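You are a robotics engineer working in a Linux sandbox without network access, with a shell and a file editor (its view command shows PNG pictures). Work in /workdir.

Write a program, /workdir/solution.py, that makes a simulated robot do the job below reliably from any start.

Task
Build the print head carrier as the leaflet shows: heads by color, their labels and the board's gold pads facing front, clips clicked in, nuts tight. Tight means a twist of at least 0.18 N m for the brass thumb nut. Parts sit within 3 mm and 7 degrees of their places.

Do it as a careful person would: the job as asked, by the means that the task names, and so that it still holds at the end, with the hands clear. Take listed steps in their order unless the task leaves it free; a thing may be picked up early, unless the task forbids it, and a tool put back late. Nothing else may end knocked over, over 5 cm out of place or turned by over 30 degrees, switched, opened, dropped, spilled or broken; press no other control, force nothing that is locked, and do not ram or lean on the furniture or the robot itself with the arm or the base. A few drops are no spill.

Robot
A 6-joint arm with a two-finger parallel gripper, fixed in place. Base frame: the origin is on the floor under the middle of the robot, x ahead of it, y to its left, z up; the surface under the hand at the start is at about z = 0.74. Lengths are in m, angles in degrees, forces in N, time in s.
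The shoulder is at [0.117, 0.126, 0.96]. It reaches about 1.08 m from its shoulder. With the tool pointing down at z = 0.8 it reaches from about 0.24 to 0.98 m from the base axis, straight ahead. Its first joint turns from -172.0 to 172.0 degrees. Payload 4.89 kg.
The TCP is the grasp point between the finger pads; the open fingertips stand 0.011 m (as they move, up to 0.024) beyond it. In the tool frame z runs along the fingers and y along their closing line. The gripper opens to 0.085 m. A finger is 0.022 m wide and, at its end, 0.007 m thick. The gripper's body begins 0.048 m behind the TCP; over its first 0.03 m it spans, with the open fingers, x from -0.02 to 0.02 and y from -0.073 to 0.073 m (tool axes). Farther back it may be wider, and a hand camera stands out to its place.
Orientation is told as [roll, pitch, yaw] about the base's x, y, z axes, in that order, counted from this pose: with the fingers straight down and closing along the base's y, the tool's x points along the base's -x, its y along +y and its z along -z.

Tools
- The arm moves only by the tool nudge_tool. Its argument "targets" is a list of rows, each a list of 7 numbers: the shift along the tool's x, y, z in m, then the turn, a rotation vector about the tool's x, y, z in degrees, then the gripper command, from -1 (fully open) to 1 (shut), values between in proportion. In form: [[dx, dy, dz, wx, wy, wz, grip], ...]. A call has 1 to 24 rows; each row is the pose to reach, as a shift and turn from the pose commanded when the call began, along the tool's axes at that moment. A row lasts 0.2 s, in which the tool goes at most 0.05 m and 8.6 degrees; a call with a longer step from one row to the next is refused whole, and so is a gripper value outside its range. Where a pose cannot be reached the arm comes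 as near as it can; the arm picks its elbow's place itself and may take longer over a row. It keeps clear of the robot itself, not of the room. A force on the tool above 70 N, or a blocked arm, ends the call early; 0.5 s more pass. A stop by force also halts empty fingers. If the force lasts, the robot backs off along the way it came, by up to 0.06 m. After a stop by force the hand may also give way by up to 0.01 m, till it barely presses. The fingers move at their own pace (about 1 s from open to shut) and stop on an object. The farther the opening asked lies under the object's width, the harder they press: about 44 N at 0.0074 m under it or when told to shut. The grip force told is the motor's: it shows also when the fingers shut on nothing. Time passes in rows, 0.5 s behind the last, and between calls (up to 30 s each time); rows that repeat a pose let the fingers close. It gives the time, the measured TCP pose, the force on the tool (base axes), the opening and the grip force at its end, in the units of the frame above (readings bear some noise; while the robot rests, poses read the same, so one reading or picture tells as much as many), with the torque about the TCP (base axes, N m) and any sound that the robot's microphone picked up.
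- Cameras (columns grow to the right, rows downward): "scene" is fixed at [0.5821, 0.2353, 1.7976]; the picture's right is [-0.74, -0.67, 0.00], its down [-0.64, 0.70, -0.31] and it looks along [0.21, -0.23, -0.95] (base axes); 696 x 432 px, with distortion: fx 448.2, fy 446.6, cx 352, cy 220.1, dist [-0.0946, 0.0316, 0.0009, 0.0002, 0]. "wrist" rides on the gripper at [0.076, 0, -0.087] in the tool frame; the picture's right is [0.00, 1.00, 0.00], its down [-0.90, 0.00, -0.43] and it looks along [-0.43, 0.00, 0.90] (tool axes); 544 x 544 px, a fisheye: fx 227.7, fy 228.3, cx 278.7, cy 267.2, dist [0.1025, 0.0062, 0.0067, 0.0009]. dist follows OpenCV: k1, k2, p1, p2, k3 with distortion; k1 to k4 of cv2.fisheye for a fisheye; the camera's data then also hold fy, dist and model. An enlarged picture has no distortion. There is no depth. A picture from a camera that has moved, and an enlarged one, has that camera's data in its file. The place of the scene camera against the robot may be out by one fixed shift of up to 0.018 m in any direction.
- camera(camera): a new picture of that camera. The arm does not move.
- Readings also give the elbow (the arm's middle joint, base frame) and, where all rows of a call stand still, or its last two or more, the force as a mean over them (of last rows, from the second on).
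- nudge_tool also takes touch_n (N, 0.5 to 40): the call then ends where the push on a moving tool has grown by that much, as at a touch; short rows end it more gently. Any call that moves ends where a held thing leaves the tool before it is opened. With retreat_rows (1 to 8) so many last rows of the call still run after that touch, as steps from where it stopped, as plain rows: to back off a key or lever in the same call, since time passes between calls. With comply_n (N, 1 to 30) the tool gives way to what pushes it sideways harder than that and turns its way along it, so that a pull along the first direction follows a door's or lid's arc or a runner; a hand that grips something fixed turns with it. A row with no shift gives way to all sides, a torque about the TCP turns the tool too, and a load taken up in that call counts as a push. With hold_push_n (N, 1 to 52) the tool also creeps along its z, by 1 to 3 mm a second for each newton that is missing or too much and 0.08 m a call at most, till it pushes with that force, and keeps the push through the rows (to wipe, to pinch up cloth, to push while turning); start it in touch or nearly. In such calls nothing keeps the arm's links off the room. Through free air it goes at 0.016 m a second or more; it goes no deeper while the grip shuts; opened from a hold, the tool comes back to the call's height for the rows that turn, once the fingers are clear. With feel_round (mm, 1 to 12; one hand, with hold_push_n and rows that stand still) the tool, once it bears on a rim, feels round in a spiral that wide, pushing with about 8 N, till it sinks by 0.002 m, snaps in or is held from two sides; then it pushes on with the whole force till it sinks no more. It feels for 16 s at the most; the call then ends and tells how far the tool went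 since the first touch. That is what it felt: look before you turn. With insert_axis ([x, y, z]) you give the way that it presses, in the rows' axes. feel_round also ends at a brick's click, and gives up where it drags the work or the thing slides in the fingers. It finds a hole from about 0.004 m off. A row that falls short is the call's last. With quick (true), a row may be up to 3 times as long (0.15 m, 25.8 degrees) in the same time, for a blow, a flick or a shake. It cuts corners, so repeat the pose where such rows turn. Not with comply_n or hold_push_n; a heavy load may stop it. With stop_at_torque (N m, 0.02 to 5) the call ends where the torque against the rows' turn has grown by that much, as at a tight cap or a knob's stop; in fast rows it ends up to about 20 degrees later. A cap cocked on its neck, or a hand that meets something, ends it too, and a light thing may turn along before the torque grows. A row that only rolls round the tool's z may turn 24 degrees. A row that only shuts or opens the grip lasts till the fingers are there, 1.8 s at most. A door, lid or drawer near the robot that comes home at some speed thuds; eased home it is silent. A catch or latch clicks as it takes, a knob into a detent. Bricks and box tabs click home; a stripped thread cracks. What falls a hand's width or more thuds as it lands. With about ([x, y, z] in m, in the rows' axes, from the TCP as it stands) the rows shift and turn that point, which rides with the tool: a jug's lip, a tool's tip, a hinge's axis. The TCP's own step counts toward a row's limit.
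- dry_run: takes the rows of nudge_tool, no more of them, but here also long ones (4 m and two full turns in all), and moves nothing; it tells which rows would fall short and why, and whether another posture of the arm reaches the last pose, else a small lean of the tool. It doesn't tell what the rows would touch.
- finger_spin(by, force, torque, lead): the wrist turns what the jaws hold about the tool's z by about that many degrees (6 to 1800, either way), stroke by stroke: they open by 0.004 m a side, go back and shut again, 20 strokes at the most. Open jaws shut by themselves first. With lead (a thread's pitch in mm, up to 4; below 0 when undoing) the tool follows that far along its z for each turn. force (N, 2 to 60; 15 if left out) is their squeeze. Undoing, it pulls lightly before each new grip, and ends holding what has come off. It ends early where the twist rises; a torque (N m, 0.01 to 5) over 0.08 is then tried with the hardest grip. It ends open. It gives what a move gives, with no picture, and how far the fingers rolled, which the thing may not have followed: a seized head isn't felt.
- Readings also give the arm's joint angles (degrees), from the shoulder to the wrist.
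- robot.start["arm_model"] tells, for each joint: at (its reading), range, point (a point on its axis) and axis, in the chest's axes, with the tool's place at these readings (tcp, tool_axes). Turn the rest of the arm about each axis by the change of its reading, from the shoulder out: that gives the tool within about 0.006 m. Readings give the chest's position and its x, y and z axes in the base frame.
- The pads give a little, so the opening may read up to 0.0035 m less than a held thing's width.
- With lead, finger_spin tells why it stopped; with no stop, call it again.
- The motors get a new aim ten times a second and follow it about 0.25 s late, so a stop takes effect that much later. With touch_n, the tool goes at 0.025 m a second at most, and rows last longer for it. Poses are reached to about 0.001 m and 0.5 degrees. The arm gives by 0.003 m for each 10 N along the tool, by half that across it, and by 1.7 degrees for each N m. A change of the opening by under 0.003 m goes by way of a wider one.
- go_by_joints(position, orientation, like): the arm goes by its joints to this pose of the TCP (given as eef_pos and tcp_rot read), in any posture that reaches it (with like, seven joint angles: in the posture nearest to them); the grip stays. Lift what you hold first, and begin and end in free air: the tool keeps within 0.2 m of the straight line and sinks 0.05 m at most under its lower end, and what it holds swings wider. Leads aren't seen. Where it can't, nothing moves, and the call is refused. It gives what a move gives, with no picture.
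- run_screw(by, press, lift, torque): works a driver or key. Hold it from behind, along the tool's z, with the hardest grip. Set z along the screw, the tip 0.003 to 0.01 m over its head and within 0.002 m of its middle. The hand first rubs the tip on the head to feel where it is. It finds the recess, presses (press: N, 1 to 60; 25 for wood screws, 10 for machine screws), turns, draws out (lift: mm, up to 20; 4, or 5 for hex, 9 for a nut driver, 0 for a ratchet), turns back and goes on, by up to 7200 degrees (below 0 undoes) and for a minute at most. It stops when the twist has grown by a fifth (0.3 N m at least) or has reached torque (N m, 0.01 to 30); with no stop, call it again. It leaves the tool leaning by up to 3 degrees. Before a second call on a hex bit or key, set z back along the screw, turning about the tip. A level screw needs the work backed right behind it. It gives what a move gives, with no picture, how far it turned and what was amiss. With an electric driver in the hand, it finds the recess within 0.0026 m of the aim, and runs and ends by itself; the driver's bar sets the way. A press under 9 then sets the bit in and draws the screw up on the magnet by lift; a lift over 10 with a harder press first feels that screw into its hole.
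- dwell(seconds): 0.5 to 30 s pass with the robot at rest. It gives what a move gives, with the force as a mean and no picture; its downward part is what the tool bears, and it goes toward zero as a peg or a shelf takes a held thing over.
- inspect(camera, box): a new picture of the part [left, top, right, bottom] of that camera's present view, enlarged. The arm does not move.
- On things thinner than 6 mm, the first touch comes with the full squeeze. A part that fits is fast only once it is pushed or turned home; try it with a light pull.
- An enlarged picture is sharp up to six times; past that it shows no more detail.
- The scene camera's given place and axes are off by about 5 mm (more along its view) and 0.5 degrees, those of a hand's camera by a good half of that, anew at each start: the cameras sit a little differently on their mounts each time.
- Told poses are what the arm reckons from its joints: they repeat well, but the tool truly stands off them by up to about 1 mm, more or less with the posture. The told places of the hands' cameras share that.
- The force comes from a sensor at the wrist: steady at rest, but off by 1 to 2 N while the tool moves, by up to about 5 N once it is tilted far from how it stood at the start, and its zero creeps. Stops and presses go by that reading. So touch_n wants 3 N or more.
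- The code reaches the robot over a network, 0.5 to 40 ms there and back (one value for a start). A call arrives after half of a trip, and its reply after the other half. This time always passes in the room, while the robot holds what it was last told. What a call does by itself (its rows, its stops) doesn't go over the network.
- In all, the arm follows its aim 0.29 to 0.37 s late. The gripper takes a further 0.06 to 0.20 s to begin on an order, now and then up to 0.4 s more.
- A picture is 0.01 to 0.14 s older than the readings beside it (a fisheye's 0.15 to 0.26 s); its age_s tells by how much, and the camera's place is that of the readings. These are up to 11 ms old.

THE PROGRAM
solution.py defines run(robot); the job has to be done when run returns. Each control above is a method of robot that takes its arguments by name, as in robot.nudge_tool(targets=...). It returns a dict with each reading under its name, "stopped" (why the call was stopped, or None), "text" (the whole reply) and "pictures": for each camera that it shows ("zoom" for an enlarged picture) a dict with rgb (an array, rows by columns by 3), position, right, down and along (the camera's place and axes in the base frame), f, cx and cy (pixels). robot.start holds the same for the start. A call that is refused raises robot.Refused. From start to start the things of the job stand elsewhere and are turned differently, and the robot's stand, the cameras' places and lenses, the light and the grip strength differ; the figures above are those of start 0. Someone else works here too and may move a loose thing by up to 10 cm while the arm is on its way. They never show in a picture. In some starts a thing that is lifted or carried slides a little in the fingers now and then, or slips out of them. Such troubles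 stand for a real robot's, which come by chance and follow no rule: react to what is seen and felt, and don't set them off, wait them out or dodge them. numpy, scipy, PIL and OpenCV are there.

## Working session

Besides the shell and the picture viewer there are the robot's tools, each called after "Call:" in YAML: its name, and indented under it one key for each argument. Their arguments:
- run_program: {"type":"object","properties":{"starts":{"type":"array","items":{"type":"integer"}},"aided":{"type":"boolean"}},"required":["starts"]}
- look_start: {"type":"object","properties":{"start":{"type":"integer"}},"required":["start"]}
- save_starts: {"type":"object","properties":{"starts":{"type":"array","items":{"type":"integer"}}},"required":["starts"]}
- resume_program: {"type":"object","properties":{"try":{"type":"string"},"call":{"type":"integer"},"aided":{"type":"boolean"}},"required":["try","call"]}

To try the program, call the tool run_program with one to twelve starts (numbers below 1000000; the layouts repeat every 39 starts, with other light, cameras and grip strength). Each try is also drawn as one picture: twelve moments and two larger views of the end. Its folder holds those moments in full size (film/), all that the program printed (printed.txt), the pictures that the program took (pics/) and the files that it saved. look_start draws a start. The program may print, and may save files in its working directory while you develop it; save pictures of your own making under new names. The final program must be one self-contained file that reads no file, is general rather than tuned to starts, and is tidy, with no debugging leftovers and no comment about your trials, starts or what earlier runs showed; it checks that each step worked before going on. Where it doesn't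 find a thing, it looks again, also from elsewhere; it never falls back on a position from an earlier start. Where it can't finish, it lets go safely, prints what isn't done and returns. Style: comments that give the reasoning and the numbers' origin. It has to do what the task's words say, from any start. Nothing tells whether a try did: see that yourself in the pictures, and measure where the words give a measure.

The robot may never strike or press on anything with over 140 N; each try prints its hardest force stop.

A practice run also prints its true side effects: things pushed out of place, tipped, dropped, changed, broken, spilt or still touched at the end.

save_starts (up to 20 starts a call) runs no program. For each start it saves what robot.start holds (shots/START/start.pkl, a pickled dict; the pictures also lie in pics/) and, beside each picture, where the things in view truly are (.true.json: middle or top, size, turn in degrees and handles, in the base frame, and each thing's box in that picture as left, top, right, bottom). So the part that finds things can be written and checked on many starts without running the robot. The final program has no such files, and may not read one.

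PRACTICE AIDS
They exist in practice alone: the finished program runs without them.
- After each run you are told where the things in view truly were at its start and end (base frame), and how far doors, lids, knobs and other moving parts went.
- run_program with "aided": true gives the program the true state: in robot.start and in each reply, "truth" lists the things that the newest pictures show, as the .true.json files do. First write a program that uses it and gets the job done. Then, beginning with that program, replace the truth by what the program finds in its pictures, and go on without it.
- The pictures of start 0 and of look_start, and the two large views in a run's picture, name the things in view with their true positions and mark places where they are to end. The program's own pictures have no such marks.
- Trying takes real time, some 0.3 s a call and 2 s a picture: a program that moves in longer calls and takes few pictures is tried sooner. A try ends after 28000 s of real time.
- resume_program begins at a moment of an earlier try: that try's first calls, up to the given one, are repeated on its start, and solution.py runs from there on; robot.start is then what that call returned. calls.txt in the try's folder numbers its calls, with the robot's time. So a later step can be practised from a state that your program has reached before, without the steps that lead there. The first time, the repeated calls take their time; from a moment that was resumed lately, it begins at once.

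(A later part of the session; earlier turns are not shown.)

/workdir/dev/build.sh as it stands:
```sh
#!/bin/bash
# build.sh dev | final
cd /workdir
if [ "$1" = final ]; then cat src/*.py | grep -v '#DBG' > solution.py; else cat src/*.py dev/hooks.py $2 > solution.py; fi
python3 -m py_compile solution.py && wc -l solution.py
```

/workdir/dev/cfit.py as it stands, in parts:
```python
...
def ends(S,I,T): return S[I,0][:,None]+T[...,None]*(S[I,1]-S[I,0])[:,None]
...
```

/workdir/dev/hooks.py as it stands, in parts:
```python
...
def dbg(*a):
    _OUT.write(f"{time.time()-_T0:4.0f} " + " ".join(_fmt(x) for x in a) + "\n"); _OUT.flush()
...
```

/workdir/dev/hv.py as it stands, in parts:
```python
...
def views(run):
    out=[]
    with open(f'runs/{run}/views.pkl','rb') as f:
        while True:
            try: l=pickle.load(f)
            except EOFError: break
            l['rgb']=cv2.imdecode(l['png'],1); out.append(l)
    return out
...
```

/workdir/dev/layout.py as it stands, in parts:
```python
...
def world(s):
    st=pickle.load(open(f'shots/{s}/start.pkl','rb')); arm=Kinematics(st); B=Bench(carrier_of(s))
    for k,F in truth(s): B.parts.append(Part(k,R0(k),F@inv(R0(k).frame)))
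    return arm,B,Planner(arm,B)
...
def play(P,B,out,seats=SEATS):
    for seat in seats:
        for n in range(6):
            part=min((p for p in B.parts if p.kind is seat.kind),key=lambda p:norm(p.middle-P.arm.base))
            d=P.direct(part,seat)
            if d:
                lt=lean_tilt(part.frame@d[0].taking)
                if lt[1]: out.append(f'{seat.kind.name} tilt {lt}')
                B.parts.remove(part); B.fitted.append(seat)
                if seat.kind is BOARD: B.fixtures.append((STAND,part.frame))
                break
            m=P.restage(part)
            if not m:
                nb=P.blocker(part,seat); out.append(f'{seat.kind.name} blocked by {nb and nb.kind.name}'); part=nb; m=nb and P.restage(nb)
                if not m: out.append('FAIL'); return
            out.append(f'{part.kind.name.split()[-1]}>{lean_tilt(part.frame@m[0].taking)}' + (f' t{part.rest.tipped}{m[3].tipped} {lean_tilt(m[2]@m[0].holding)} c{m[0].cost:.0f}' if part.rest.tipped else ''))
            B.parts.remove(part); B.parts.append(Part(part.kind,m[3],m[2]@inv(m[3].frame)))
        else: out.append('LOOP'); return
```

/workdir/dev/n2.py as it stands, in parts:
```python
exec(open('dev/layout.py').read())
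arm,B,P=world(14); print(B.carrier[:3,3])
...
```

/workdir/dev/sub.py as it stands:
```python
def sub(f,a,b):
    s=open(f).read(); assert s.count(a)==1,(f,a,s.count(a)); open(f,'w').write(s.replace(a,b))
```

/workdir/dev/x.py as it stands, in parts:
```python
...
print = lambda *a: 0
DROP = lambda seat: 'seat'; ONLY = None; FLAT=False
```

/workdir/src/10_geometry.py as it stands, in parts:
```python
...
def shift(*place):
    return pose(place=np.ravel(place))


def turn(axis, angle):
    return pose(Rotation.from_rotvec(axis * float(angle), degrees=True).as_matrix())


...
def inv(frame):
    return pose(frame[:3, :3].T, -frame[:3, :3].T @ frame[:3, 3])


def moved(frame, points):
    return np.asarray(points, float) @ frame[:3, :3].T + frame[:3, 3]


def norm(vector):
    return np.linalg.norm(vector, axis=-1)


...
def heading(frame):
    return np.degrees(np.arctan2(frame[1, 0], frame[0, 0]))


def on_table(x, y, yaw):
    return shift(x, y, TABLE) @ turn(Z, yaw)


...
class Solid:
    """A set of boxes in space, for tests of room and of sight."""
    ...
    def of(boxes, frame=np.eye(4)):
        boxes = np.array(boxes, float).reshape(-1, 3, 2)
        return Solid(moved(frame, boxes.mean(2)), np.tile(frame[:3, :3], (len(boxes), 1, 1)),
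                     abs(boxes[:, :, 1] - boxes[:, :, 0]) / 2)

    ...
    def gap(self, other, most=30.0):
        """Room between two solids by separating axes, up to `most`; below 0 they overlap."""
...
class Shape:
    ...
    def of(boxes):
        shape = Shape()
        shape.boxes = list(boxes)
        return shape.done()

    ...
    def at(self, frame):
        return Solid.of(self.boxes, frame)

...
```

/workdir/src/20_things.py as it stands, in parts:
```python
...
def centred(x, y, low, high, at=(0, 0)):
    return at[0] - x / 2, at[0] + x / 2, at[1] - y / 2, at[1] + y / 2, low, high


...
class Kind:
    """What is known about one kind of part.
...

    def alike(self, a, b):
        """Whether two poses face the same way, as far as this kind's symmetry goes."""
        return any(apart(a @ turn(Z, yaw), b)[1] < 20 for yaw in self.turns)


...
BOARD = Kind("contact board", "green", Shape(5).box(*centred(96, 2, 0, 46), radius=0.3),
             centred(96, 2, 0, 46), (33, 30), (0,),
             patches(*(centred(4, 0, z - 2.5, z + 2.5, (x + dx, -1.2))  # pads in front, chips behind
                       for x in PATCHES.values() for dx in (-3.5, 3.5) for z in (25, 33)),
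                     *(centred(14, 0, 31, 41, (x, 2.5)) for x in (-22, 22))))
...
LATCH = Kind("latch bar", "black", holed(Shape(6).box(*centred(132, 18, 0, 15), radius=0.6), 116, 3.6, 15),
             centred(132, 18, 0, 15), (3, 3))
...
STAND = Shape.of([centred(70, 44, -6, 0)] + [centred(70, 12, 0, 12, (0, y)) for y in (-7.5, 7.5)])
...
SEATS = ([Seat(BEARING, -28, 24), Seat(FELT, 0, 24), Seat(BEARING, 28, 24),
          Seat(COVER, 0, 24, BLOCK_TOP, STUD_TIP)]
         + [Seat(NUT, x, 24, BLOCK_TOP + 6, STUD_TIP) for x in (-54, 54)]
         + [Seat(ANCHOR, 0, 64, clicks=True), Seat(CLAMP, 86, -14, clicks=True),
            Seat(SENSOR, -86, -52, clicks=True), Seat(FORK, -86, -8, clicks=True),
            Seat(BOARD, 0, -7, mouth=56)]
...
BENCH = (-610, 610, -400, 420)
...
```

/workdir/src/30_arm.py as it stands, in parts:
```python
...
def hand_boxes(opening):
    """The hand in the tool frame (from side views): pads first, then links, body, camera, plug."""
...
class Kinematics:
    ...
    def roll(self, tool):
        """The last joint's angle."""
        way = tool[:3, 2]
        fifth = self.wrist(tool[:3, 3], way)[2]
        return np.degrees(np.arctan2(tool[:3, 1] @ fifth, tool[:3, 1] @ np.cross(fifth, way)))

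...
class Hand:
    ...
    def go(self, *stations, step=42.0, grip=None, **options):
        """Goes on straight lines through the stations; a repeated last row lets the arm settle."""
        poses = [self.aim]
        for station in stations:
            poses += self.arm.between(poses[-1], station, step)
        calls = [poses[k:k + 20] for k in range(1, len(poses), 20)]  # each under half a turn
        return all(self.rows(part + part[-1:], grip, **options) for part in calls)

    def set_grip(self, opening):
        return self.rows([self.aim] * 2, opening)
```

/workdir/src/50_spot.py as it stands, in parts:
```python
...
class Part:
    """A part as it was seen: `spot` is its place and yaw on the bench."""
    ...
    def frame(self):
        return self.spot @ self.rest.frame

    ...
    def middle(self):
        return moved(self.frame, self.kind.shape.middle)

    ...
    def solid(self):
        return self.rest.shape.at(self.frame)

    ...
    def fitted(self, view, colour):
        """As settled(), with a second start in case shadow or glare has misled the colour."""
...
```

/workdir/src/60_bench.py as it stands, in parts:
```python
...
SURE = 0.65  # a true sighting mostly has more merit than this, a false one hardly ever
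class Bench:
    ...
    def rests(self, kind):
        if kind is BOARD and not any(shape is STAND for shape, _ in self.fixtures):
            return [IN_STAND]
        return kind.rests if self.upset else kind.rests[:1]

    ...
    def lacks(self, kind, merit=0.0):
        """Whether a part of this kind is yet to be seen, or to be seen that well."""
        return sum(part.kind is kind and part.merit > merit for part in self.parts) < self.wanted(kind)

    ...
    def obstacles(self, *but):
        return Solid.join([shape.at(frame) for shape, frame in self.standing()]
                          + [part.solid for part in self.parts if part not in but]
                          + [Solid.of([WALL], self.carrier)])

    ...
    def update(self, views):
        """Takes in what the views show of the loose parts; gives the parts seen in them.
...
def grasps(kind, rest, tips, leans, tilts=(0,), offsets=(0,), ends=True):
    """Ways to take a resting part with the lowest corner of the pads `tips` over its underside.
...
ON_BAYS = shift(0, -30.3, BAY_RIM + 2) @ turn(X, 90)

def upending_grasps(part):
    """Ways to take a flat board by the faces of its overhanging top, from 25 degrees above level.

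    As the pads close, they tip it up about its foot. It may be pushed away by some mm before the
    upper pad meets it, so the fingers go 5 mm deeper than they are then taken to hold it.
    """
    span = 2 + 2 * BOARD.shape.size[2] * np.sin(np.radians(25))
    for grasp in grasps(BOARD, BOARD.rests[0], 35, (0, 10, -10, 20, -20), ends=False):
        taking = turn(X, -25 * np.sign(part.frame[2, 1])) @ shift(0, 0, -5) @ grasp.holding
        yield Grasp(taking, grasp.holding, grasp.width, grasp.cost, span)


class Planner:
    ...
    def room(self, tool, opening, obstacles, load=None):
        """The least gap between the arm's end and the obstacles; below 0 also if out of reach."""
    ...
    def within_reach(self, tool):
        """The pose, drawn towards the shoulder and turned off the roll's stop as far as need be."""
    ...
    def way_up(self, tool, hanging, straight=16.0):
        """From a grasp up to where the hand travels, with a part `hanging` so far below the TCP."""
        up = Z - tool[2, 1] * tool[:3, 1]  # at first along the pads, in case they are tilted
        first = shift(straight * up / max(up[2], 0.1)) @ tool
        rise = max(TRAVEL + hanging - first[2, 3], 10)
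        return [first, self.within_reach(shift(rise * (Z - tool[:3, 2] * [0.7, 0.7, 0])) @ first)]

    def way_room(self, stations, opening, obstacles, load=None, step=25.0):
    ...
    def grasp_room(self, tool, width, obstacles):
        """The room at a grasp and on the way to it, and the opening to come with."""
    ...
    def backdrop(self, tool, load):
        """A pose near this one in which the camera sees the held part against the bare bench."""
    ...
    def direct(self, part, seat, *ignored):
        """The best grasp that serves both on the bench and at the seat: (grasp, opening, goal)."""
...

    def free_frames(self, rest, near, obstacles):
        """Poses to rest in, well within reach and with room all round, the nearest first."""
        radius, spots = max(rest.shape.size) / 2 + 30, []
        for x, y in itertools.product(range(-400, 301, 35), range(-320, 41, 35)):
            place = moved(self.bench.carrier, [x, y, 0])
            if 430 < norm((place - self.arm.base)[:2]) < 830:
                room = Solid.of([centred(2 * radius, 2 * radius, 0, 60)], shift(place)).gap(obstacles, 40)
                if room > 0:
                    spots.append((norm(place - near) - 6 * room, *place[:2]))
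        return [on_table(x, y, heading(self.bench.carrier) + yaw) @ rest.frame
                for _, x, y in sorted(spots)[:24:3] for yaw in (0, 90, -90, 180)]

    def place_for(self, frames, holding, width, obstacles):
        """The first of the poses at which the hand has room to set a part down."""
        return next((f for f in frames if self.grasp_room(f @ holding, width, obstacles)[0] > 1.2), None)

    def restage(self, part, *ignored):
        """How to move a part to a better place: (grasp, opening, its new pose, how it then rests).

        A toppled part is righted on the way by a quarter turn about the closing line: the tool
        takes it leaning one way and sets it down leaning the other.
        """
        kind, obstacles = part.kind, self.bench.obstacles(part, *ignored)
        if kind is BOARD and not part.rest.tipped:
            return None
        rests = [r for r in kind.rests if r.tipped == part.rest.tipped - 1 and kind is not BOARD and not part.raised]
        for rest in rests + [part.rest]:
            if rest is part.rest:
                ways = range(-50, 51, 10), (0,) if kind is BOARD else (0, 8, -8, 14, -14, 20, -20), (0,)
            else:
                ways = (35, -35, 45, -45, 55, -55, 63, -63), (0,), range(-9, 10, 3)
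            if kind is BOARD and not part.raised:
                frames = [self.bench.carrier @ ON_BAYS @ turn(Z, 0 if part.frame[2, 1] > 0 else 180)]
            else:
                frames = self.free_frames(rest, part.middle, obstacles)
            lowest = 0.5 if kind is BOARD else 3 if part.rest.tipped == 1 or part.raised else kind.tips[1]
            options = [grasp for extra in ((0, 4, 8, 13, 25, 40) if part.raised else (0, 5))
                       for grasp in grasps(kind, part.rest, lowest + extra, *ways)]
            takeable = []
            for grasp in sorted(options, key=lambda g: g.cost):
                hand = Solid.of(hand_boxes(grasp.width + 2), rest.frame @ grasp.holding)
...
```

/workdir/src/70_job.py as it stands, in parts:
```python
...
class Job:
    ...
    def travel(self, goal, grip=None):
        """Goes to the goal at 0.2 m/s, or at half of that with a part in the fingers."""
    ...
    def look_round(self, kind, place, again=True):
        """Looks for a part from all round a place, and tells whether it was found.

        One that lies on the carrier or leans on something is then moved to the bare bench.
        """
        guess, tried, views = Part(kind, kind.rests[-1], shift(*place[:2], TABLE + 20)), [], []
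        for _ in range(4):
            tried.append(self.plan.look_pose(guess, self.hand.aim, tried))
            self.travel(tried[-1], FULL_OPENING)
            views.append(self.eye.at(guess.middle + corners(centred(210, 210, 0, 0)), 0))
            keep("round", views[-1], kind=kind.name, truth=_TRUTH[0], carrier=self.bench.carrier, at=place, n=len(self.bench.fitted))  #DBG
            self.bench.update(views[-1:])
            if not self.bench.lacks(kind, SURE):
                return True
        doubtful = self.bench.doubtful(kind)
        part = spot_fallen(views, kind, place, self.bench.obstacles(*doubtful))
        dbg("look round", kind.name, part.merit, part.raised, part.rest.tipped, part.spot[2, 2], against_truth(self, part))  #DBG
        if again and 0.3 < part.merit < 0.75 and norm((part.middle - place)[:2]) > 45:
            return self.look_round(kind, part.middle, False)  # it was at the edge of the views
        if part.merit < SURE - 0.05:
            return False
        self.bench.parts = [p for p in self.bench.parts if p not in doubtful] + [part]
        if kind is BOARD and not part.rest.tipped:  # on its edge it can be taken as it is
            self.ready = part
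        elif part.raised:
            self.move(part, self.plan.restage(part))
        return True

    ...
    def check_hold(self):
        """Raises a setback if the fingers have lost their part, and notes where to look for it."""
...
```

```bash
cd /workdir; python3 - <<'E'
exec(open('dev/sub.py').read())
sub('src/60_bench.py','''        """Poses to rest in, well within reach and with room all round, the nearest first."""
        radius, spots = max(rest.shape.size) / 2 + 30, []
        for x, y in itertools.product(range(-400, 301, 35), range(-320, 41, 35)):
            place = moved(self.bench.carrier, [x, y, 0])
            if 430 < norm((place - self.arm.base)[:2]) < 830:
''','''        """Poses to rest in, well within reach and with room all round, the nearest first.

        They keep 150 mm from the bench's edge. A lying part has its top to the left or right,
        where the hand that is to right it has most room.
        """
        radius, spots = max(rest.shape.size) / 2 + 30, []
        for x, y in itertools.product(range(-400, 301, 35), range(BENCH[2] + 150, 41, 35)):
            place = moved(self.bench.carrier, [x, y, 0])
            if 430 < norm((place - self.arm.base)[:2]) < 830 and norm((place - near)[:2]) > 30:
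''')
sub('src/60_bench.py','''        return [on_table(x, y, heading(self.bench.carrier) + yaw) @ rest.frame
                for _, x, y in sorted(spots)[:24:3] for yaw in (0, 90, -90, 180)]
''','''        frames = [on_table(x, y, heading(self.bench.carrier) + yaw) @ rest.frame
                  for _, x, y in sorted(spots)[:24:3] for yaw in (0, 90, -90, 180)]
        return [frame for frame in frames if abs(frame[0, 2]) < 0.5]
''')
sub('src/70_job.py','''            self.bench.update(views[-1:])
            if not self.bench.lacks(kind, SURE):
''','''            for part in self.bench.update(views[-1:]):
                if part.kind is kind and part.solid.gap(self.bench.obstacles(part)) < 8:
                    part.merit = min(part.merit, SURE)  # one view can't tell whether it lies on its neighbour
            if not self.bench.lacks(kind, SURE):
''')
E
cat > dev/n4.py <<'E'
# Monte Carlo: a toppled part somewhere on its way; can it be righted and fitted?
exec(open('dev/layout.py').read())
rng=np.random.default_rng(int(sys.argv[1])); res={}
for s in range(int(sys.argv[1])%2,20,2):
  for i in rng.choice([0,1,3,4,6,7,8,9,11,13,15],5,replace=False):
    arm,B,P=world(s); seat=SEATS[i]; kind=seat.kind
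    if len(kind.rests)<2: continue
    for done in SEATS[:i]:
        p=next(p for p in B.parts if p.kind is done.kind); B.parts.remove(p); B.fitted.append(done)
        if done.kind is BOARD: B.fixtures.append((STAND,p.frame))
    b0=next(p for p in B.parts if p.kind is kind); B.parts.remove(b0)
    others=[p for p in B.parts if p.kind is kind]
    for _ in range(99):
        u=rng.uniform(); xy=(1-u)*b0.middle[:2]+u*moved(B.carrier,[0,-130,0])[:2]+rng.normal(0,50,2)
        part=Part(kind,kind.rests[rng.integers(1,len(kind.rests))],on_table(*xy,rng.uniform(0,360)))
        if part.solid.gap(B.obstacles())>0: break
    for o in others: o.kind=Kind.__new__(Kind); o.kind.__dict__.update(kind.__dict__)
    B.parts.append(part); out=[]; g=part.solid.gap(B.obstacles(part)); t0=time.time(); play(P,B,out,[seat])
    ok=seat in B.fitted
    if not ok or len(out)>part.rest.tipped: print(s,kind.name,'t',part.rest.tipped,'gap %.0f'%g,'r %.0f'%norm((part.middle-arm.base)[:2]),'OK' if ok else 'FAILED',re.sub(r'np.float64|[()]','',str(out))[:230] if (re:=__import__('re')) else '',round(time.time()-t0),flush=True)
    res.setdefault(ok,[]).append(1)
print({k:len(v) for k,v in res.items()})
E
(timeout 550 python3 dev/n4.py 0 > /tmp/a0 2>&1 &  timeout 550 python3 dev/n4.py 1 > /tmp/a1 2>&1; wait); cat /tmp/a0 /tmp/a1
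```

```text
0 encoder fork t 1 gap 30 r 658 OK ['fork>0.0, 0.0 t11 0.0, 0.0 c1', 'fork>0.0, 0.0 t11 0.0, 0.0 c1', 'fork>0.0, 0.0 t11 0.0, 0.0 c1', 'fork>-35.0, 0.0 t10 55.0, -0.0 c9'] 2
0 belt anchor t 2 gap 30 r 675 OK ['anchor>-45.0, 0.0 t21 45.0, -0.0 c19', 'anchor>0.0, 0.0 t11 0.0, 0.0 c2', 'anchor>0.0, 0.0 t11 0.0, 0.0 c2', 'anchor>-35.0, 0.0 t10 55.0, -0.0 c17'] 1
0 bearing cover t 1 gap 16 r 784 FAILED ['bearing cover blocked by brass thumb nut', 'nut>0.0, 0.0', 'bearing cover blocked by brass thumb nut', 'nut>0.0, 0.0', 'bearing cover blocked by brass thumb nut', 'nut>0.0, 0.0', 'bearing cover blocked by brass thumb nut', 'nut> 28
0 brass thumb nut t 2 gap 30 r 646 OK ['nut>0.0, 0.0 t22 0.0, 0.0 c2', 'nut>-35.0, 0.0 t21 55.0, -0.0 c15', 'nut>45.0, 0.0 t10 -45.0, 0.0 c16'] 1
0 cable clamp t 1 gap 30 r 696 OK ['clamp>0.0, -0.0 t11 0.0, 0.0 c2', 'clamp>-35.0, 0.0 t10 55.0, -0.0 c17'] 1
2 latch bar t 1 gap 21 r 621 FAILED ['bar>0.0, 0.0 t11 0.0, 0.0 c6', 'bar>0.0, 0.0 t11 0.0, 0.0 c1', 'bar>0.0, 0.0 t11 0.0, 0.0 c1', 'bar>0.0, 0.0 t11 0.0, 0.0 c1', 'bar>0.0, 0.0 t11 0.0, 0.0 c1', 'bar>0.0, 0.0 t11 0.0, 0.0 c1', 'LOOP'] 3
2 bearing cover t 2 gap 30 r 622 FAILED ['bearing cover blocked by latch bar', 'bar>0.0, 0.0', 'bearing cover blocked by latch bar', 'bar>0.0, 0.0', 'bearing cover blocked by latch bar', 'bar>0.0, 0.0', 'bearing cover blocked by brass thumb nut', 'nut>0.0, 0.0', 'bearin 18
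4 bearing cover t 2 gap 7 r 641 FAILED ['bearing cover blocked by black print head', 'head>0.0, 0.0', 'bearing cover blocked by encoder fork', 'fork>0.0, 0.0', 'bearing cover blocked by encoder fork', 'fork>0.0, 0.0', 'bearing cover blocked by encoder fork', 'fork>0.0, 14
4 latch bar t 1 gap 13 r 845 FAILED ['bar>0.0, 0.0 t11 0.0, 0.0 c1', 'bar>0.0, 0.0 t11 0.0, 0.0 c1', 'bar>0.0, 0.0 t11 0.0, 0.0 c1', 'bar>0.0, 0.0 t11 0.0, 0.0 c1', 'bar>0.0, 0.0 t11 0.0, 0.0 c1', 'bar>0.0, 0.0 t11 0.0, 0.0 c1', 'LOOP'] 3
6 brass thumb nut t 1 gap 30 r 713 OK ['nut>0.0, 0.0 t11 0.0, 0.0 c5', 'nut>-35.0, 0.0 t10 55.0, -0.0 c13'] 1
8 bearing cover t 2 gap 8 r 823 FAILED ['bearing cover blocked by brass thumb nut', 'nut>0.0, 0.0', 'bearing cover blocked by brass thumb nut', 'nut>0.0, 0.0', 'bearing cover blocked by brass thumb nut', 'nut>0.0, 0.0', 'bearing cover blocked by brass thumb nut', 'nut> 16
8 line sensor t 1 gap 30 r 681 FAILED ['sensor>-10.0, 0.0 t11 -10.0, 0.0 c7', 'sensor>0.0, 0.0 t11 0.0, 0.0 c5', 'sensor>0.0, 0.0 t11 0.0, 0.0 c5', 'sensor>0.0, 0.0 t11 0.0, 0.0 c5', 'sensor>0.0, 0.0 t11 0.0, 0.0 c5', 'sensor>0.0, 0.0 t11 0.0, 0.0 c5', 'LOOP'] 2
10 magenta print head t 1 gap 1 r 639 OK ['head>-10.0, 8.0 t11 -10.0, 0.0 c13', 'head>35.0, 0.0 t10 -55.0, 0.0 c8'] 1
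10 bearing cover t 2 gap 2 r 744 FAILED ['bearing cover blocked by brass thumb nut', 'nut>0.0, 0.0', 'bearing cover blocked by brass thumb nut', 'nut>0.0, 0.0', 'bearing cover blocked by brass thumb nut', 'nut>0.0, 0.0', 'bearing cover blocked by brass thumb nut', 'nut> 13
12 encoder fork t 2 gap 30 r 622 OK ['fork>-35.0, 0.0 t21 55.0, -0.0 c12', 'fork>0.0, 0.0 t11 0.0, 0.0 c1', 'fork>0.0, 0.0 t11 0.0, 0.0 c1', 'fork>-35.0, 0.0 t10 55.0, -0.0 c11'] 1
12 cable clamp t 1 gap 9 r 726 OK ['clamp>0.0, 0.0 t11 0.0, 0.0 c1', 'clamp>0.0, 0.0 t11 0.0, 0.0 c1', 'clamp>0.0, 0.0 t11 0.0, 0.0 c1', 'clamp>-35.0, 0.0 t10 55.0, -0.0 c11'] 2
12 brass thumb nut t 2 gap 3 r 660 OK ['nut>-20.0, 0.0 t22 -20.0, 0.0 c9', 'nut>-35.0, 0.0 t21 55.0, -0.0 c15', 'nut>-35.0, 0.0 t10 55.0, -0.0 c13'] 1
14 line sensor t 2 gap 30 r 880 OK ['sensor>0.0, 0.0 t22 0.0, 0.0 c1', 'sensor>-35.0, 0.0 t21 55.0, -0.0 c13', 'sensor>-35.0, 0.0 t10 55.0, -0.0 c14'] 1
14 latch bar t 1 gap 30 r 691 FAILED ['bar>0.0, 0.0 t11 0.0, 0.0 c1', 'bar>0.0, 0.0 t11 0.0, 0.0 c1', 'bar>0.0, 0.0 t11 0.0, 0.0 c1', 'bar>0.0, 0.0 t11 0.0, 0.0 c1', 'bar>0.0, 0.0 t11 0.0, 0.0 c1', 'bar>0.0, 0.0 t11 0.0, 0.0 c1', 'LOOP'] 2
14 cable clamp t 1 gap 2 r 783 OK ['clamp>0.0, 0.0 t11 0.0, 0.0 c4', 'clamp>-35.0, 0.0 t10 55.0, -0.0 c11'] 1
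14 belt anchor t 2 gap 15 r 663 OK ['anchor>10.0, -0.0 t22 10.0, 0.0 c3', 'anchor>-35.0, 0.0 t21 55.0, -0.0 c18', 'anchor>-35.0, 0.0 t10 55.0, -0.0 c17'] 1
16 magenta print head t 1 gap 24 r 659 OK ['head>0.0, 0.0 t11 0.0, 0.0 c1', 'head>35.0, 0.0 t10 -55.0, 0.0 c8'] 1
16 cable clamp t 2 gap 26 r 651 OK ['clamp>-35.0, 0.0 t21 55.0, -0.0 c13', 'clamp>0.0, 0.0 t11 0.0, 0.0 c1', 'clamp>0.0, 0.0 t11 0.0, 0.0 c1', 'clamp>-35.0, 0.0 t10 55.0, -0.0 c11'] 1
16 encoder fork t 2 gap 30 r 669 OK ['fork>0.0, 0.0 t22 0.0, 0.0 c1', 'fork>-35.0, 0.0 t21 55.0, -0.0 c11', 'fork>0.0, 0.0 t11 0.0, 0.0 c1', 'fork>-35.0, 0.0 t10 55.0, -0.0 c11'] 1
18 latch bar t 1 gap 30 r 540 FAILED ['bar>0.0, 0.0 t11 0.0, 0.0 c1', 'bar>0.0, 0.0 t11 0.0, 0.0 c1', 'bar>0.0, 0.0 t11 0.0, 0.0 c1', 'bar>0.0, 0.0 t11 0.0, 0.0 c1', 'bar>0.0, 0.0 t11 0.0, 0.0 c1', 'bar>0.0, 0.0 t11 0.0, 0.0 c1', 'LOOP'] 2
18 encoder fork t 1 gap 1 r 663 OK ['fork>-10.0, 0.0 t11 -10.0, 0.0 c4', 'fork>-35.0, 0.0 t10 55.0, -0.0 c11'] 1
{True: 40, False: 10}
1 rod bearing t 1 gap 5 r 647 OK ['bearing>0.0, 0.0 t11 0.0, 0.0 c1', 'bearing>-35.0, 0.0 t10 55.0, -0.0 c12'] 1
1 line sensor t 1 gap 30 r 632 OK ['sensor>0.0, 0.0 t11 0.0, 0.0 c6', 'sensor>-35.0, 0.0 t10 55.0, -0.0 c14'] 1
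3 line sensor t 2 gap 6 r 644 OK ['line sensor blocked by cyan print head', 'head>0.0, 0.0', 'sensor>-0.0, -0.0 t22 0.0, 0.0 c1', 'sensor>-35.0, 0.0 t21 55.0, -0.0 c13', 'sensor>-35.0, 0.0 t10 55.0, -0.0 c14'] 4
3 latch bar t 1 gap 9 r 590 FAILED ['bar>-0.0, 0.0 t11 0.0, 0.0 c1', 'bar>0.0, 0.0 t11 0.0, 0.0 c1', 'bar>0.0, 0.0 t11 0.0, 0.0 c1', 'bar>0.0, 0.0 t11 0.0, 0.0 c1', 'bar>0.0, 0.0 t11 0.0, 0.0 c1', 'bar>0.0, 0.0 t11 0.0, 0.0 c1', 'LOOP'] 2
5 belt anchor t 1 gap 30 r 839 OK ['anchor>0.0, -0.0 t11 0.0, 0.0 c1', 'anchor>0.0, 0.0 t11 0.0, 0.0 c1', 'anchor>-10.0, 0.0 t11 -10.0, 0.0 c3', 'anchor>0.0, 0.0 t11 0.0, 0.0 c1', 'anchor>45.0, 0.0 t10 -45.0, 0.0 c10'] 2
5 cable clamp t 1 gap 17 r 674 OK ['clamp>0.0, 0.0 t11 0.0, 0.0 c1', 'clamp>-35.0, 0.0 t10 55.0, -0.0 c12'] 1
5 latch bar t 1 gap 30 r 476 FAILED ['bar>0.0, 0.0 t11 0.0, 0.0 c1', 'bar>0.0, 0.0 t11 0.0, 0.0 c1', 'bar>0.0, 0.0 t11 0.0, 0.0 c1', 'bar>0.0, 0.0 t11 0.0, 0.0 c1', 'bar>0.0, 0.0 t11 0.0, 0.0 c1', 'bar>0.0, 0.0 t11 0.0, 0.0 c1', 'LOOP'] 3
7 belt anchor t 2 gap 5 r 533 OK ['anchor>10.0, 0.0 t22 10.0, 0.0 c3', 'anchor>-35.0, 0.0 t21 55.0, -0.0 c8', 'anchor>0.0, 0.0 t11 0.0, 0.0 c1', 'anchor>45.0, 0.0 t10 -45.0, 0.0 c10'] 2
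7 bearing cover t 2 gap 15 r 616 FAILED ['bearing cover blocked by brass thumb nut', 'nut>0.0, 0.0', 'bearing cover blocked by brass thumb nut', 'nut>0.0, 0.0', 'bearing cover blocked by brass thumb nut', 'nut>0.0, 0.0', 'bearing cover blocked by brass thumb nut', 'nut> 14
9 rod bearing t 1 gap 30 r 1013 OK ['bearing>-30.0, 0.0 t11 -30.0, 0.0 c11', 'bearing>-35.0, 0.0 t10 55.0, -0.0 c10'] 1
9 bearing cover t 2 gap 20 r 632 FAILED ['bearing cover blocked by line sensor', 'sensor>0.0, 0.0', 'bearing cover blocked by line sensor', 'sensor>0.0, 0.0', 'bearing cover blocked by line sensor', 'sensor>0.0, 0.0', 'bearing cover blocked by line sensor', 'sensor>0.0, 16
9 cable clamp t 1 gap 2 r 865 OK ['clamp>0.0, 0.0 t11 0.0, 0.0 c3', 'clamp>0.0, 0.0 t11 0.0, 0.0 c2', 'clamp>-35.0, 0.0 t10 55.0, -0.0 c11'] 1
11 belt anchor t 1 gap 30 r 820 OK ['anchor>0.0, 0.0 t11 0.0, 0.0 c2', 'anchor>-35.0, 0.0 t10 55.0, -0.0 c17'] 0
11 line sensor t 1 gap 30 r 754 OK ['sensor>0.0, 0.0 t11 0.0, 0.0 c5', 'sensor>-35.0, 0.0 t10 55.0, -0.0 c14'] 1
13 latch bar t 1 gap 30 r 824 FAILED ['bar>0.0, 0.0 t11 0.0, 0.0 c1', 'bar>0.0, 0.0 t11 0.0, 0.0 c1', 'bar>0.0, 0.0 t11 0.0, 0.0 c1', 'bar>0.0, 0.0 t11 0.0, 0.0 c1', 'bar>0.0, 0.0 t11 0.0, 0.0 c1', 'bar>0.0, 0.0 t11 0.0, 0.0 c1', 'LOOP'] 2
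15 oil felt t 1 gap 2 r 704 OK ['felt>-10.0, 0.0 t11 -10.0, 0.0 c5', 'felt>-35.0, 0.0 t10 55.0, -0.0 c12'] 1
17 cable clamp t 2 gap 5 r 605 OK ['clamp>-10.0, -0.0 t22 -10.0, 0.0 c4', 'clamp>0.0, 0.0 t22 0.0, 0.0 c4', 'clamp>-35.0, 0.0 t21 55.0, -0.0 c11', 'clamp>0.0, 0.0 t11 0.0, 0.0 c2', 'clamp>63.0, 0.0 t10 -27.0, 0.0 c17'] 3
19 cable clamp t 1 gap 30 r 789 OK ['clamp>0.0, 0.0 t11 0.0, 0.0 c1', 'clamp>-35.0, 0.0 t10 55.0, -0.0 c11'] 1
{True: 45, False: 5}
```

```bash
cd /workdir; python3 - <<'E'
exec(open('dev/sub.py').read())
s=open('src/60_bench.py').read()
a=s.index('    def free_frames(')
new='''    def free_frames(self, rest, near, obstacles):
        """Poses to rest in, well within reach, off the bench's edge and with room all round, nearest first."""
        radius, spots = max(rest.shape.size) / 2 + 30, []
        for x, y in itertools.product(range(-400, 301, 35), range(BENCH[2] + 150, 41, 35)):
            place = moved(self.bench.carrier, [x, y, 0])
            if 430 < norm((place - self.arm.base)[:2]) < 830:
                room = Solid.of([centred(2 * radius, 2 * radius, 0, 60)], shift(place)).gap(obstacles, 40)
                if room > 0:
                    spots.append((norm(place - near) - 6 * room, *place[:2]))
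        return [on_table(x, y, heading(self.bench.carrier) + yaw) @ rest.frame
                for _, x, y in sorted(spots)[:24:3] for yaw in (0, 90, -90, 180)]

    def place_for(self, frames, holding, width, obstacles):
        """The first of the poses at which the hand has room to set a part down."""
        return next((f for f in frames if self.grasp_room(f @ holding, width, obstacles)[0] > 1.2), None)

    def takings(self, part, rest, obstacles, tips=None):
        """Grasps that take a part and can set it down to rest in this way: (cost, grasp, opening).

        A toppled part is righted on the way by a quarter turn about the closing line: the tool
        takes it leaning one way and sets it down leaning the other.
        """
        kind = part.kind
        if rest is part.rest:
            ways = range(-50, 51, 10), (0,) if kind is BOARD else (0, 8, -8, 14, -14, 20, -20), (0,)
        else:
            ways = (35, -35, 45, -45, 55, -55, 63, -63), (0,), range(-9, 10, 3)
        lowest = 0.5 if kind is BOARD else 3 if part.rest.tipped == 1 or part.raised else kind.tips[1]
        options = [grasp for extra in ((0, 4, 8, 13, 25, 40) if part.raised else (0, 5))
                   for grasp in grasps(kind, part.rest, (tips or lowest) + extra, *ways)]
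        for grasp in sorted(options, key=lambda g: g.cost):
            tool, setting = part.frame @ grasp.taking, rest.frame @ grasp.holding
            hand = Solid.of(hand_boxes(grasp.width + 2), setting)
            if abs(setting[2, 1]) < 0.01 and hand.lowest() > lowest / 2 and hand.gap(kind.shape.at(rest.frame)) > 0:
                room, opening = self.grasp_room(tool, grasp.width, obstacles)
                if room > 1.2:
                    cost = grasp.cost + 2 * max(0, 5 - room) + abs(self.arm.roll(tool)) / 90 + 20 * tool[2, 2]
                    yield cost, grasp, opening

    def stages(self, part, obstacles):
        """Where a part may go next, best first: (how it then rests, the poses for that, the tips' height)."""
        kind = part.kind

        def free(rest):
            return self.free_frames(rest, part.middle, obstacles)

        def handy(rest):  # a part that still lies is of use only where it can be righted
            return [frame for frame in free(rest) if not rest.tipped or any(
                next(self.takings(Part(kind, rest, frame @ inv(rest.frame)), better, obstacles), None)
                for better in kind.righter(rest))]

        if kind is BOARD:
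            on_bays = self.bench.carrier @ ON_BAYS @ turn(Z, 0 if part.frame[2, 1] > 0 else 180)
            if part.rest.tipped:
                yield part.rest, free(part.rest) if part.raised else [on_bays], None
        elif kind is LATCH and part.rest.tipped:
            if not part.raised:
                yield part.rest, [frame @ ROLLED for frame in free(part.rest)], 14
            yield part.rest, free(part.rest), None
        else:
            for rest in ([] if part.raised else kind.righter(part.rest)) + [part.rest]:
                if next(self.takings(part, rest, obstacles), None):
                    yield rest, handy(rest), None

    def restage(self, part, *ignored):
        """How to move a part to a better place: (grasp, opening, its new pose, how it then rests)."""
        obstacles = self.bench.obstacles(part, *ignored)
        for rest, frames, tips in self.stages(part, obstacles):
            takings = itertools.islice(self.takings(part, rest, obstacles, tips), 13)
            for _, grasp, opening in sorted(takings, key=itemgetter(0)):
                frame = self.place_for(frames, grasp.holding, grasp.width, obstacles)
                if frame is not None:
                    return grasp, opening, frame, rest
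        return None

    def blocker(self, part, seat):
        """The neighbour to move out of the way of a part that can't be taken."""
        def helps(*others):
            return self.direct(part, seat, *others) or self.restage(part, *others)

        near = sorted((p for p in self.bench.parts if p is not part), key=lambda p: norm(p.middle - part.middle))
        movable = [p for p in near[:5] if self.restage(p)]
        return next((p for p in movable if helps(p)), movable[0]) if movable and helps(*movable) else None
'''
open('src/60_bench.py','w').write(s[:a]+new)
sub('src/60_bench.py','''def upending_grasps(part):''','''# The latch bar is too long to be taken by its ends. One that lies on its side is held by its top
# 4 mm, rolled about a lower edge past its tipping point (40 degrees), and let go.
ROLLED = shift(0, -9, 0) @ turn(X, -47) @ shift(0, 9, 0)


def upending_grasps(part):''')
sub('src/20_things.py','''    def alike(self, a, b):''','''    def righter(self, rest):
        """The rests that are a quarter turn nearer to upright."""
        return [other for other in self.rests if other.tipped == rest.tipped - 1]

    def alike(self, a, b):''')
E
python3 - <<'E'
exec(open('/workdir/dev/load.py').read())
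for r in LATCH.rests: print(r.tipped, r.frame[:3].round(1).tolist()); 
r=LATCH.rests[1]; print(moved(r.frame@ROLLED,LATCH.shape.points)[:4], (r.frame@ROLLED)[2,2])
E
sed -i 's/\[0,1,3,4,6,7,8,9,11,13,15\]/[0,1,4,6,7,8,9,11,13,15]/' dev/n4.py
python3 - <<'E'
exec(open('/workdir/dev/sub.py').read())
sub('/workdir/dev/layout.py',"            B.parts.remove(part); B.parts.append(Part(part.kind,m[3],m[2]@inv(m[3].frame)))","""            B.parts.remove(part); B.parts.append(Part(part.kind,m[3],m[2]@inv(m[3].frame)))
            if part.kind is LATCH and B.parts[-1].raised: B.parts[-1]=Part(LATCH,LATCH.rests[0],on_table(*m[2][:2,3],heading(m[2]))); out[-1]+=' rolled'""")
E
(timeout 550 python3 dev/n4.py 0 > /tmp/a0 2>&1 &  timeout 550 python3 dev/n4.py 1 > /tmp/a1 2>&1; wait); cat /tmp/a0 /tmp/a1 | grep -v -E "OK \['[^']*', '[^']*'\]" | cut -c1-200; cat /tmp/a0 /tmp/a1 | wc -l;  cat /tmp/a0 /tmp/a1 | awk '{print $NF}' | sort -n | tail -3
```

```text
0 [[1.0, 0.0, 0.0, 0.0], [0.0, 1.0, 0.0, 0.0], [0.0, 0.0, 1.0, 0.0]]
1 [[1.0, 0.0, 0.0, 0.0], [0.0, 0.0, -1.0, 7.5], [0.0, 1.0, 0.0, 9.0]]
[[-66.     7.5    0.  ]
 [-66.    -2.73  10.97]
 [-66.    20.66  12.28]
 [-66.    10.43  23.25]] 0.7313537016191706
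0 belt anchor t 2 gap 30 r 649 OK ['anchor>0.0, 0.0 t22 0.0, 0.0 c1', 'anchor>-35.0, 0.0 t21 55.0, -0.0 c18', 'anchor>-35.0, 0.0 t10 55.0, -0.0 c17'] 5
0 line sensor t 2 gap 12 r 907 OK ['sensor>0.0, 0.0 t22 0.0, 0.0 c1', 'sensor>-35.0, 0.0 t21 55.0, -0.0 c13', 'sensor>45.0, 0.0 t10 -45.0, 0.0 c22'] 4
2 belt anchor t 2 gap 8 r 595 OK ['anchor>0.0, 0.0 t22 0.0, 0.0 c5', 'anchor>-35.0, 0.0 t21 55.0, -0.0 c8', 'anchor>-35.0, 0.0 t10 55.0, -0.0 c8'] 5
2 line sensor t 2 gap 30 r 777 OK ['sensor>0.0, 0.0 t22 0.0, 0.0 c1', 'sensor>-35.0, 0.0 t21 55.0, -0.0 c13', 'sensor>-35.0, 0.0 t10 55.0, -0.0 c20'] 6
10 belt anchor t 2 gap 16 r 628 OK ['anchor>10.0, 0.0 t22 10.0, 0.0 c7', 'anchor>-35.0, 0.0 t21 55.0, -0.0 c18', 'anchor>-35.0, 0.0 t10 55.0, -0.0 c17'] 5
14 cable clamp t 2 gap 20 r 717 OK ['clamp>0.0, 0.0 t22 0.0, 0.0 c1', 'clamp>-35.0, 0.0 t21 55.0, -0.0 c11', 'clamp>-35.0, 0.0 t10 55.0, -0.0 c11'] 6
16 belt anchor t 2 gap 30 r 607 OK ['anchor>-0.0, -0.0 t22 0.0, 0.0 c1', 'anchor>-35.0, 0.0 t21 55.0, -0.0 c18', 'anchor>-35.0, 0.0 t10 55.0, -0.0 c17'] 4
18 line sensor t 2 gap 29 r 658 OK ['sensor>0.0, 0.0 t22 0.0, 0.0 c1', 'sensor>-35.0, 0.0 t21 55.0, -0.0 c13', 'sensor>-35.0, 0.0 t10 55.0, -0.0 c14'] 4
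{True: 50}
7 belt anchor t 2 gap 5 r 533 OK ['anchor>10.0, 0.0 t22 10.0, 0.0 c3', 'anchor>-35.0, 0.0 t21 55.0, -0.0 c8', 'anchor>45.0, 0.0 t10 -45.0, 0.0 c10'] 5
11 belt anchor t 2 gap 30 r 865 OK ['anchor>0.0, 0.0 t22 0.0, 0.0 c1', 'anchor>-35.0, 0.0 t21 55.0, -0.0 c8', 'anchor>-35.0, 0.0 t10 55.0, -0.0 c8'] 5
11 rod bearing t 2 gap 0 r 525 OK ['bearing>0.0, 0.0 t22 0.0, 0.0 c5', 'bearing>-35.0, 0.0 t21 55.0, -0.0 c9', 'bearing>-35.0, 0.0 t10 55.0, -0.0 c10'] 4
13 line sensor t 2 gap 30 r 722 OK ['sensor>0.0, 0.0 t22 0.0, 0.0 c1', 'sensor>-35.0, 0.0 t21 55.0, -0.0 c13', 'sensor>-35.0, 0.0 t10 55.0, -0.0 c14'] 4
{True: 50}
39
6
50}
50}
```

```bash
cd /workdir
cat > dev/drop2.py <<'E'
# experiment: let go of each part once (where: 'bench' = on the way, 'seat' = above its seat), to practise the recovery
_rng = np.random.default_rng(int(time.time()*1000) % 100000)
_insert, _dropped = Job.insert, set()
def _ins(self, seat, goal, offsets):
    where = DROP(seat)
    if seat not in _dropped and where:
        _dropped.add(seat); load = self.load
        high = self.plan.way_up(goal @ inv(load.held), load.hanging, seat.entry + 4)[1]
        if where == 'bench': high = self.plan.backdrop(high, load)
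        if where == 'free':
            f = self.plan.free_frames(BOARD.rests[1], self.hand.aim[:3, 3], self.bench.obstacles())[0]
            high = shift(*(f[:2, 3] - self.hand.aim[:2, 3]), 0) @ self.hand.aim
        self.travel(self.plan.within_reach(shift(*_rng.uniform(-15, 15, 2), 0) @ high))
        if TUMBLE:
            for _ in range(50):
                axis = X if seat.kind in (BOARD, LATCH) or _rng.random() < .5 else Y
                t = shift(0, 0, -30) @ self.hand.aim @ turn(Z, _rng.uniform(-60, 60)) @ turn(axis, _rng.choice([-1, 1]) * (25 if seat.kind is BOARD else 62 if seat.kind is LATCH else 55))
                if self.plan.way_room([self.hand.aim, t], load.width + 30, self.bench.obstacles(), load) > 5: break
            else: t = self.hand.aim
            back = self.hand.aim; self.hand.go(t)
        self.hand.set_grip(load.width + 25)
        if TUMBLE: self.hand.go(back)
        self.hand.set_grip(0)
        self.check_hold()
    return _insert(self, seat, goal, offsets)
Job.insert = _ins
_fit0 = Job.fit
Job.fit = lambda self, seat: _fit0(self, seat) if ONLY is None or SEATS.index(seat) in ONLY else None
ONLY = None
print = lambda *a: 0
E
cat > dev/short.sh <<'E'
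#!/bin/bash
# short.sh run-glob : the recovery story of runs
for d in /workdir/runs/$1; do echo "--- $d"; grep -E "=====|LOST|SETBACK|look round|restage|examine|missing|blocker|CRASH|Error|touch on|travel stopped|margin|felt bench" $d/dbg.txt | sed -E 's/stopped in row.*//; s/ +/ /g' | cut -c1-110 | awk '/=====/{if(n>3)printf "%s",b; b=""; n=0} {b=b $0 "\n"; n++} END{if(n>3)printf "%s",b}'; tail -1 $d/dbg.txt | cut -c1-100; done
E
chmod +x dev/short.sh
(cat dev/drop2.py; echo "DROP = lambda seat: 'free'; ONLY = [6,7,8,9,11,13,15]; TUMBLE=True") > dev/x.py; dev/build.sh dev dev/x.py
```

```text
2019 solution.py
```

Call:
run_program:
  starts: [55,56]
  aided: true

```text
start 55: the program ran to its end; ended at 1317 s after 526 calls; force stops 0; side effects: none; picture: runs/028_start55/film.png
truly, at the start (base frame, m): rod bearing middle [0.866, 0.291, 0.75], turned -170.0 degrees; rod bearing middle [0.993, 0.184, 0.75], turned 51.0 degrees; oil felt middle [0.738, 0.132, 0.75], turned 75.0 degrees; bearing cover middle [0.719, 0.441, 0.749], turned -98.0 degrees; contact board middle [1.004, 0.263, 0.769], turned -80.0 degrees; brass thumb nut middle [0.847, 0.528, 0.748], turned -159.0 degrees; brass thumb nut middle [0.824, 0.419, 0.748], turned -84.0 degrees; encoder fork middle [0.8, -0.196, 0.753], turned -141.0 degrees; line sensor middle [0.727, -0.08, 0.754], turned 142.0 degrees; cable clamp middle [0.739, -0.025, 0.752], turned 161.0 degrees; belt anchor middle [0.609, -0.223, 0.751], turned -124.0 degrees; black print head middle [0.668, 0.05, 0.772], turned 177.0 degrees; cyan print head middle [0.778, -0.072, 0.772], turned -97.0 degrees; magenta print head middle [0.811, -0.122, 0.772], turned -120.0 degrees; yellow print head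 middle [0.78, -0.277, 0.772], turned -107.0 degrees; latch bar middle [1.013, 0.082, 0.747], turned -84.0 degrees
truly, at the end (base frame, m): rod bearing middle [0.866, 0.291, 0.75], turned -170.0 degrees; rod bearing middle [0.993, 0.184, 0.75], turned 51.0 degrees; oil felt middle [0.738, 0.132, 0.75], turned 75.0 degrees; bearing cover middle [0.719, 0.441, 0.749], turned -98.0 degrees; contact board middle [1.004, 0.263, 0.769], turned -80.0 degrees; brass thumb nut middle [0.847, 0.528, 0.748], turned -159.0 degrees; brass thumb nut middle [0.824, 0.419, 0.748], turned -84.0 degrees; encoder fork middle [0.851, 0.201, 0.778], turned -90.0 degrees; line sensor middle [0.807, 0.201, 0.778], turned -89.0 degrees; cable clamp middle [0.845, 0.029, 0.776], turned -90.0 degrees; belt anchor middle [0.923, 0.115, 0.775], turned -89.0 degrees; black print head middle [0.825, 0.151, 0.796], turned -90.0 degrees; cyan print head middle [0.778, -0.072, 0.772], turned -97.0 degrees; magenta print head middle [0.825, 0.103, 0.796], turned -90.0 degrees; yellow print head middle [0.78, -0.277, 0.772], turned -107.0 degrees; latch bar middle [0.733, -0.025, 0.749], turned 94.0 degrees

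start 56: the program ran to its end; ended at 1810 s after 696 calls; force stops 0; side effects: none; picture: runs/028_start56/film.png
truly, at the start (base frame, m): rod bearing middle [0.876, 0.27, 0.75], turned -110.0 degrees; rod bearing middle [0.657, 0.578, 0.75], turned -99.0 degrees; oil felt middle [0.614, 0.469, 0.75], turned 5.0 degrees; bearing cover middle [0.879, 0.39, 0.749], turned 109.0 degrees; contact board middle [0.756, 0.411, 0.769], turned -92.0 degrees; brass thumb nut middle [0.572, 0.521, 0.748], turned -115.0 degrees; brass thumb nut middle [0.794, 0.502, 0.748], turned -127.0 degrees; encoder fork middle [0.571, 0.139, 0.753], turned 168.0 degrees; line sensor middle [0.684, -0.234, 0.754], turned -126.0 degrees; cable clamp middle [0.704, 0.004, 0.752], turned -4.0 degrees; belt anchor middle [0.782, -0.175, 0.751], turned 10.0 degrees; black print head middle [0.809, -0.013, 0.772], turned -92.0 degrees; cyan print head middle [0.596, -0.021, 0.772], turned -55.0 degrees; magenta print head middle [0.598, -0.115, 0.772], turned -65.0 degrees; yellow print head middle [0.674, -0.188, 0.772], turned -101.0 degrees; latch bar middle [0.889, 0.065, 0.747], turned 82.0 degrees
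truly, at the end (base frame, m): rod bearing middle [0.876, 0.27, 0.75], turned -110.0 degrees; rod bearing middle [0.657, 0.578, 0.75], turned -99.0 degrees; oil felt middle [0.614, 0.469, 0.75], turned 5.0 degrees; bearing cover middle [0.879, 0.39, 0.749], turned 109.0 degrees; contact board middle [0.756, 0.411, 0.769], turned -92.0 degrees; brass thumb nut middle [0.572, 0.521, 0.748], turned -115.0 degrees; brass thumb nut middle [0.794, 0.502, 0.748], turned -127.0 degrees; encoder fork middle [0.751, 0.251, 0.778], turned 90.0 degrees; line sensor middle [0.707, 0.251, 0.778], turned 180.0 degrees; cable clamp middle [0.745, 0.079, 0.776], turned -90.0 degrees; belt anchor middle [0.823, 0.165, 0.775], turned 90.0 degrees; black print head middle [0.725, 0.201, 0.796], turned -90.0 degrees; cyan print head middle [0.596, -0.021, 0.772], turned -55.0 degrees; magenta print head middle [0.725, 0.153, 0.796], turned -90.0 degrees; yellow print head middle [0.674, -0.188, 0.772], turned -101.0 degrees; latch bar middle [0.77, -0.01, 0.749], turned 37.0 degrees
```

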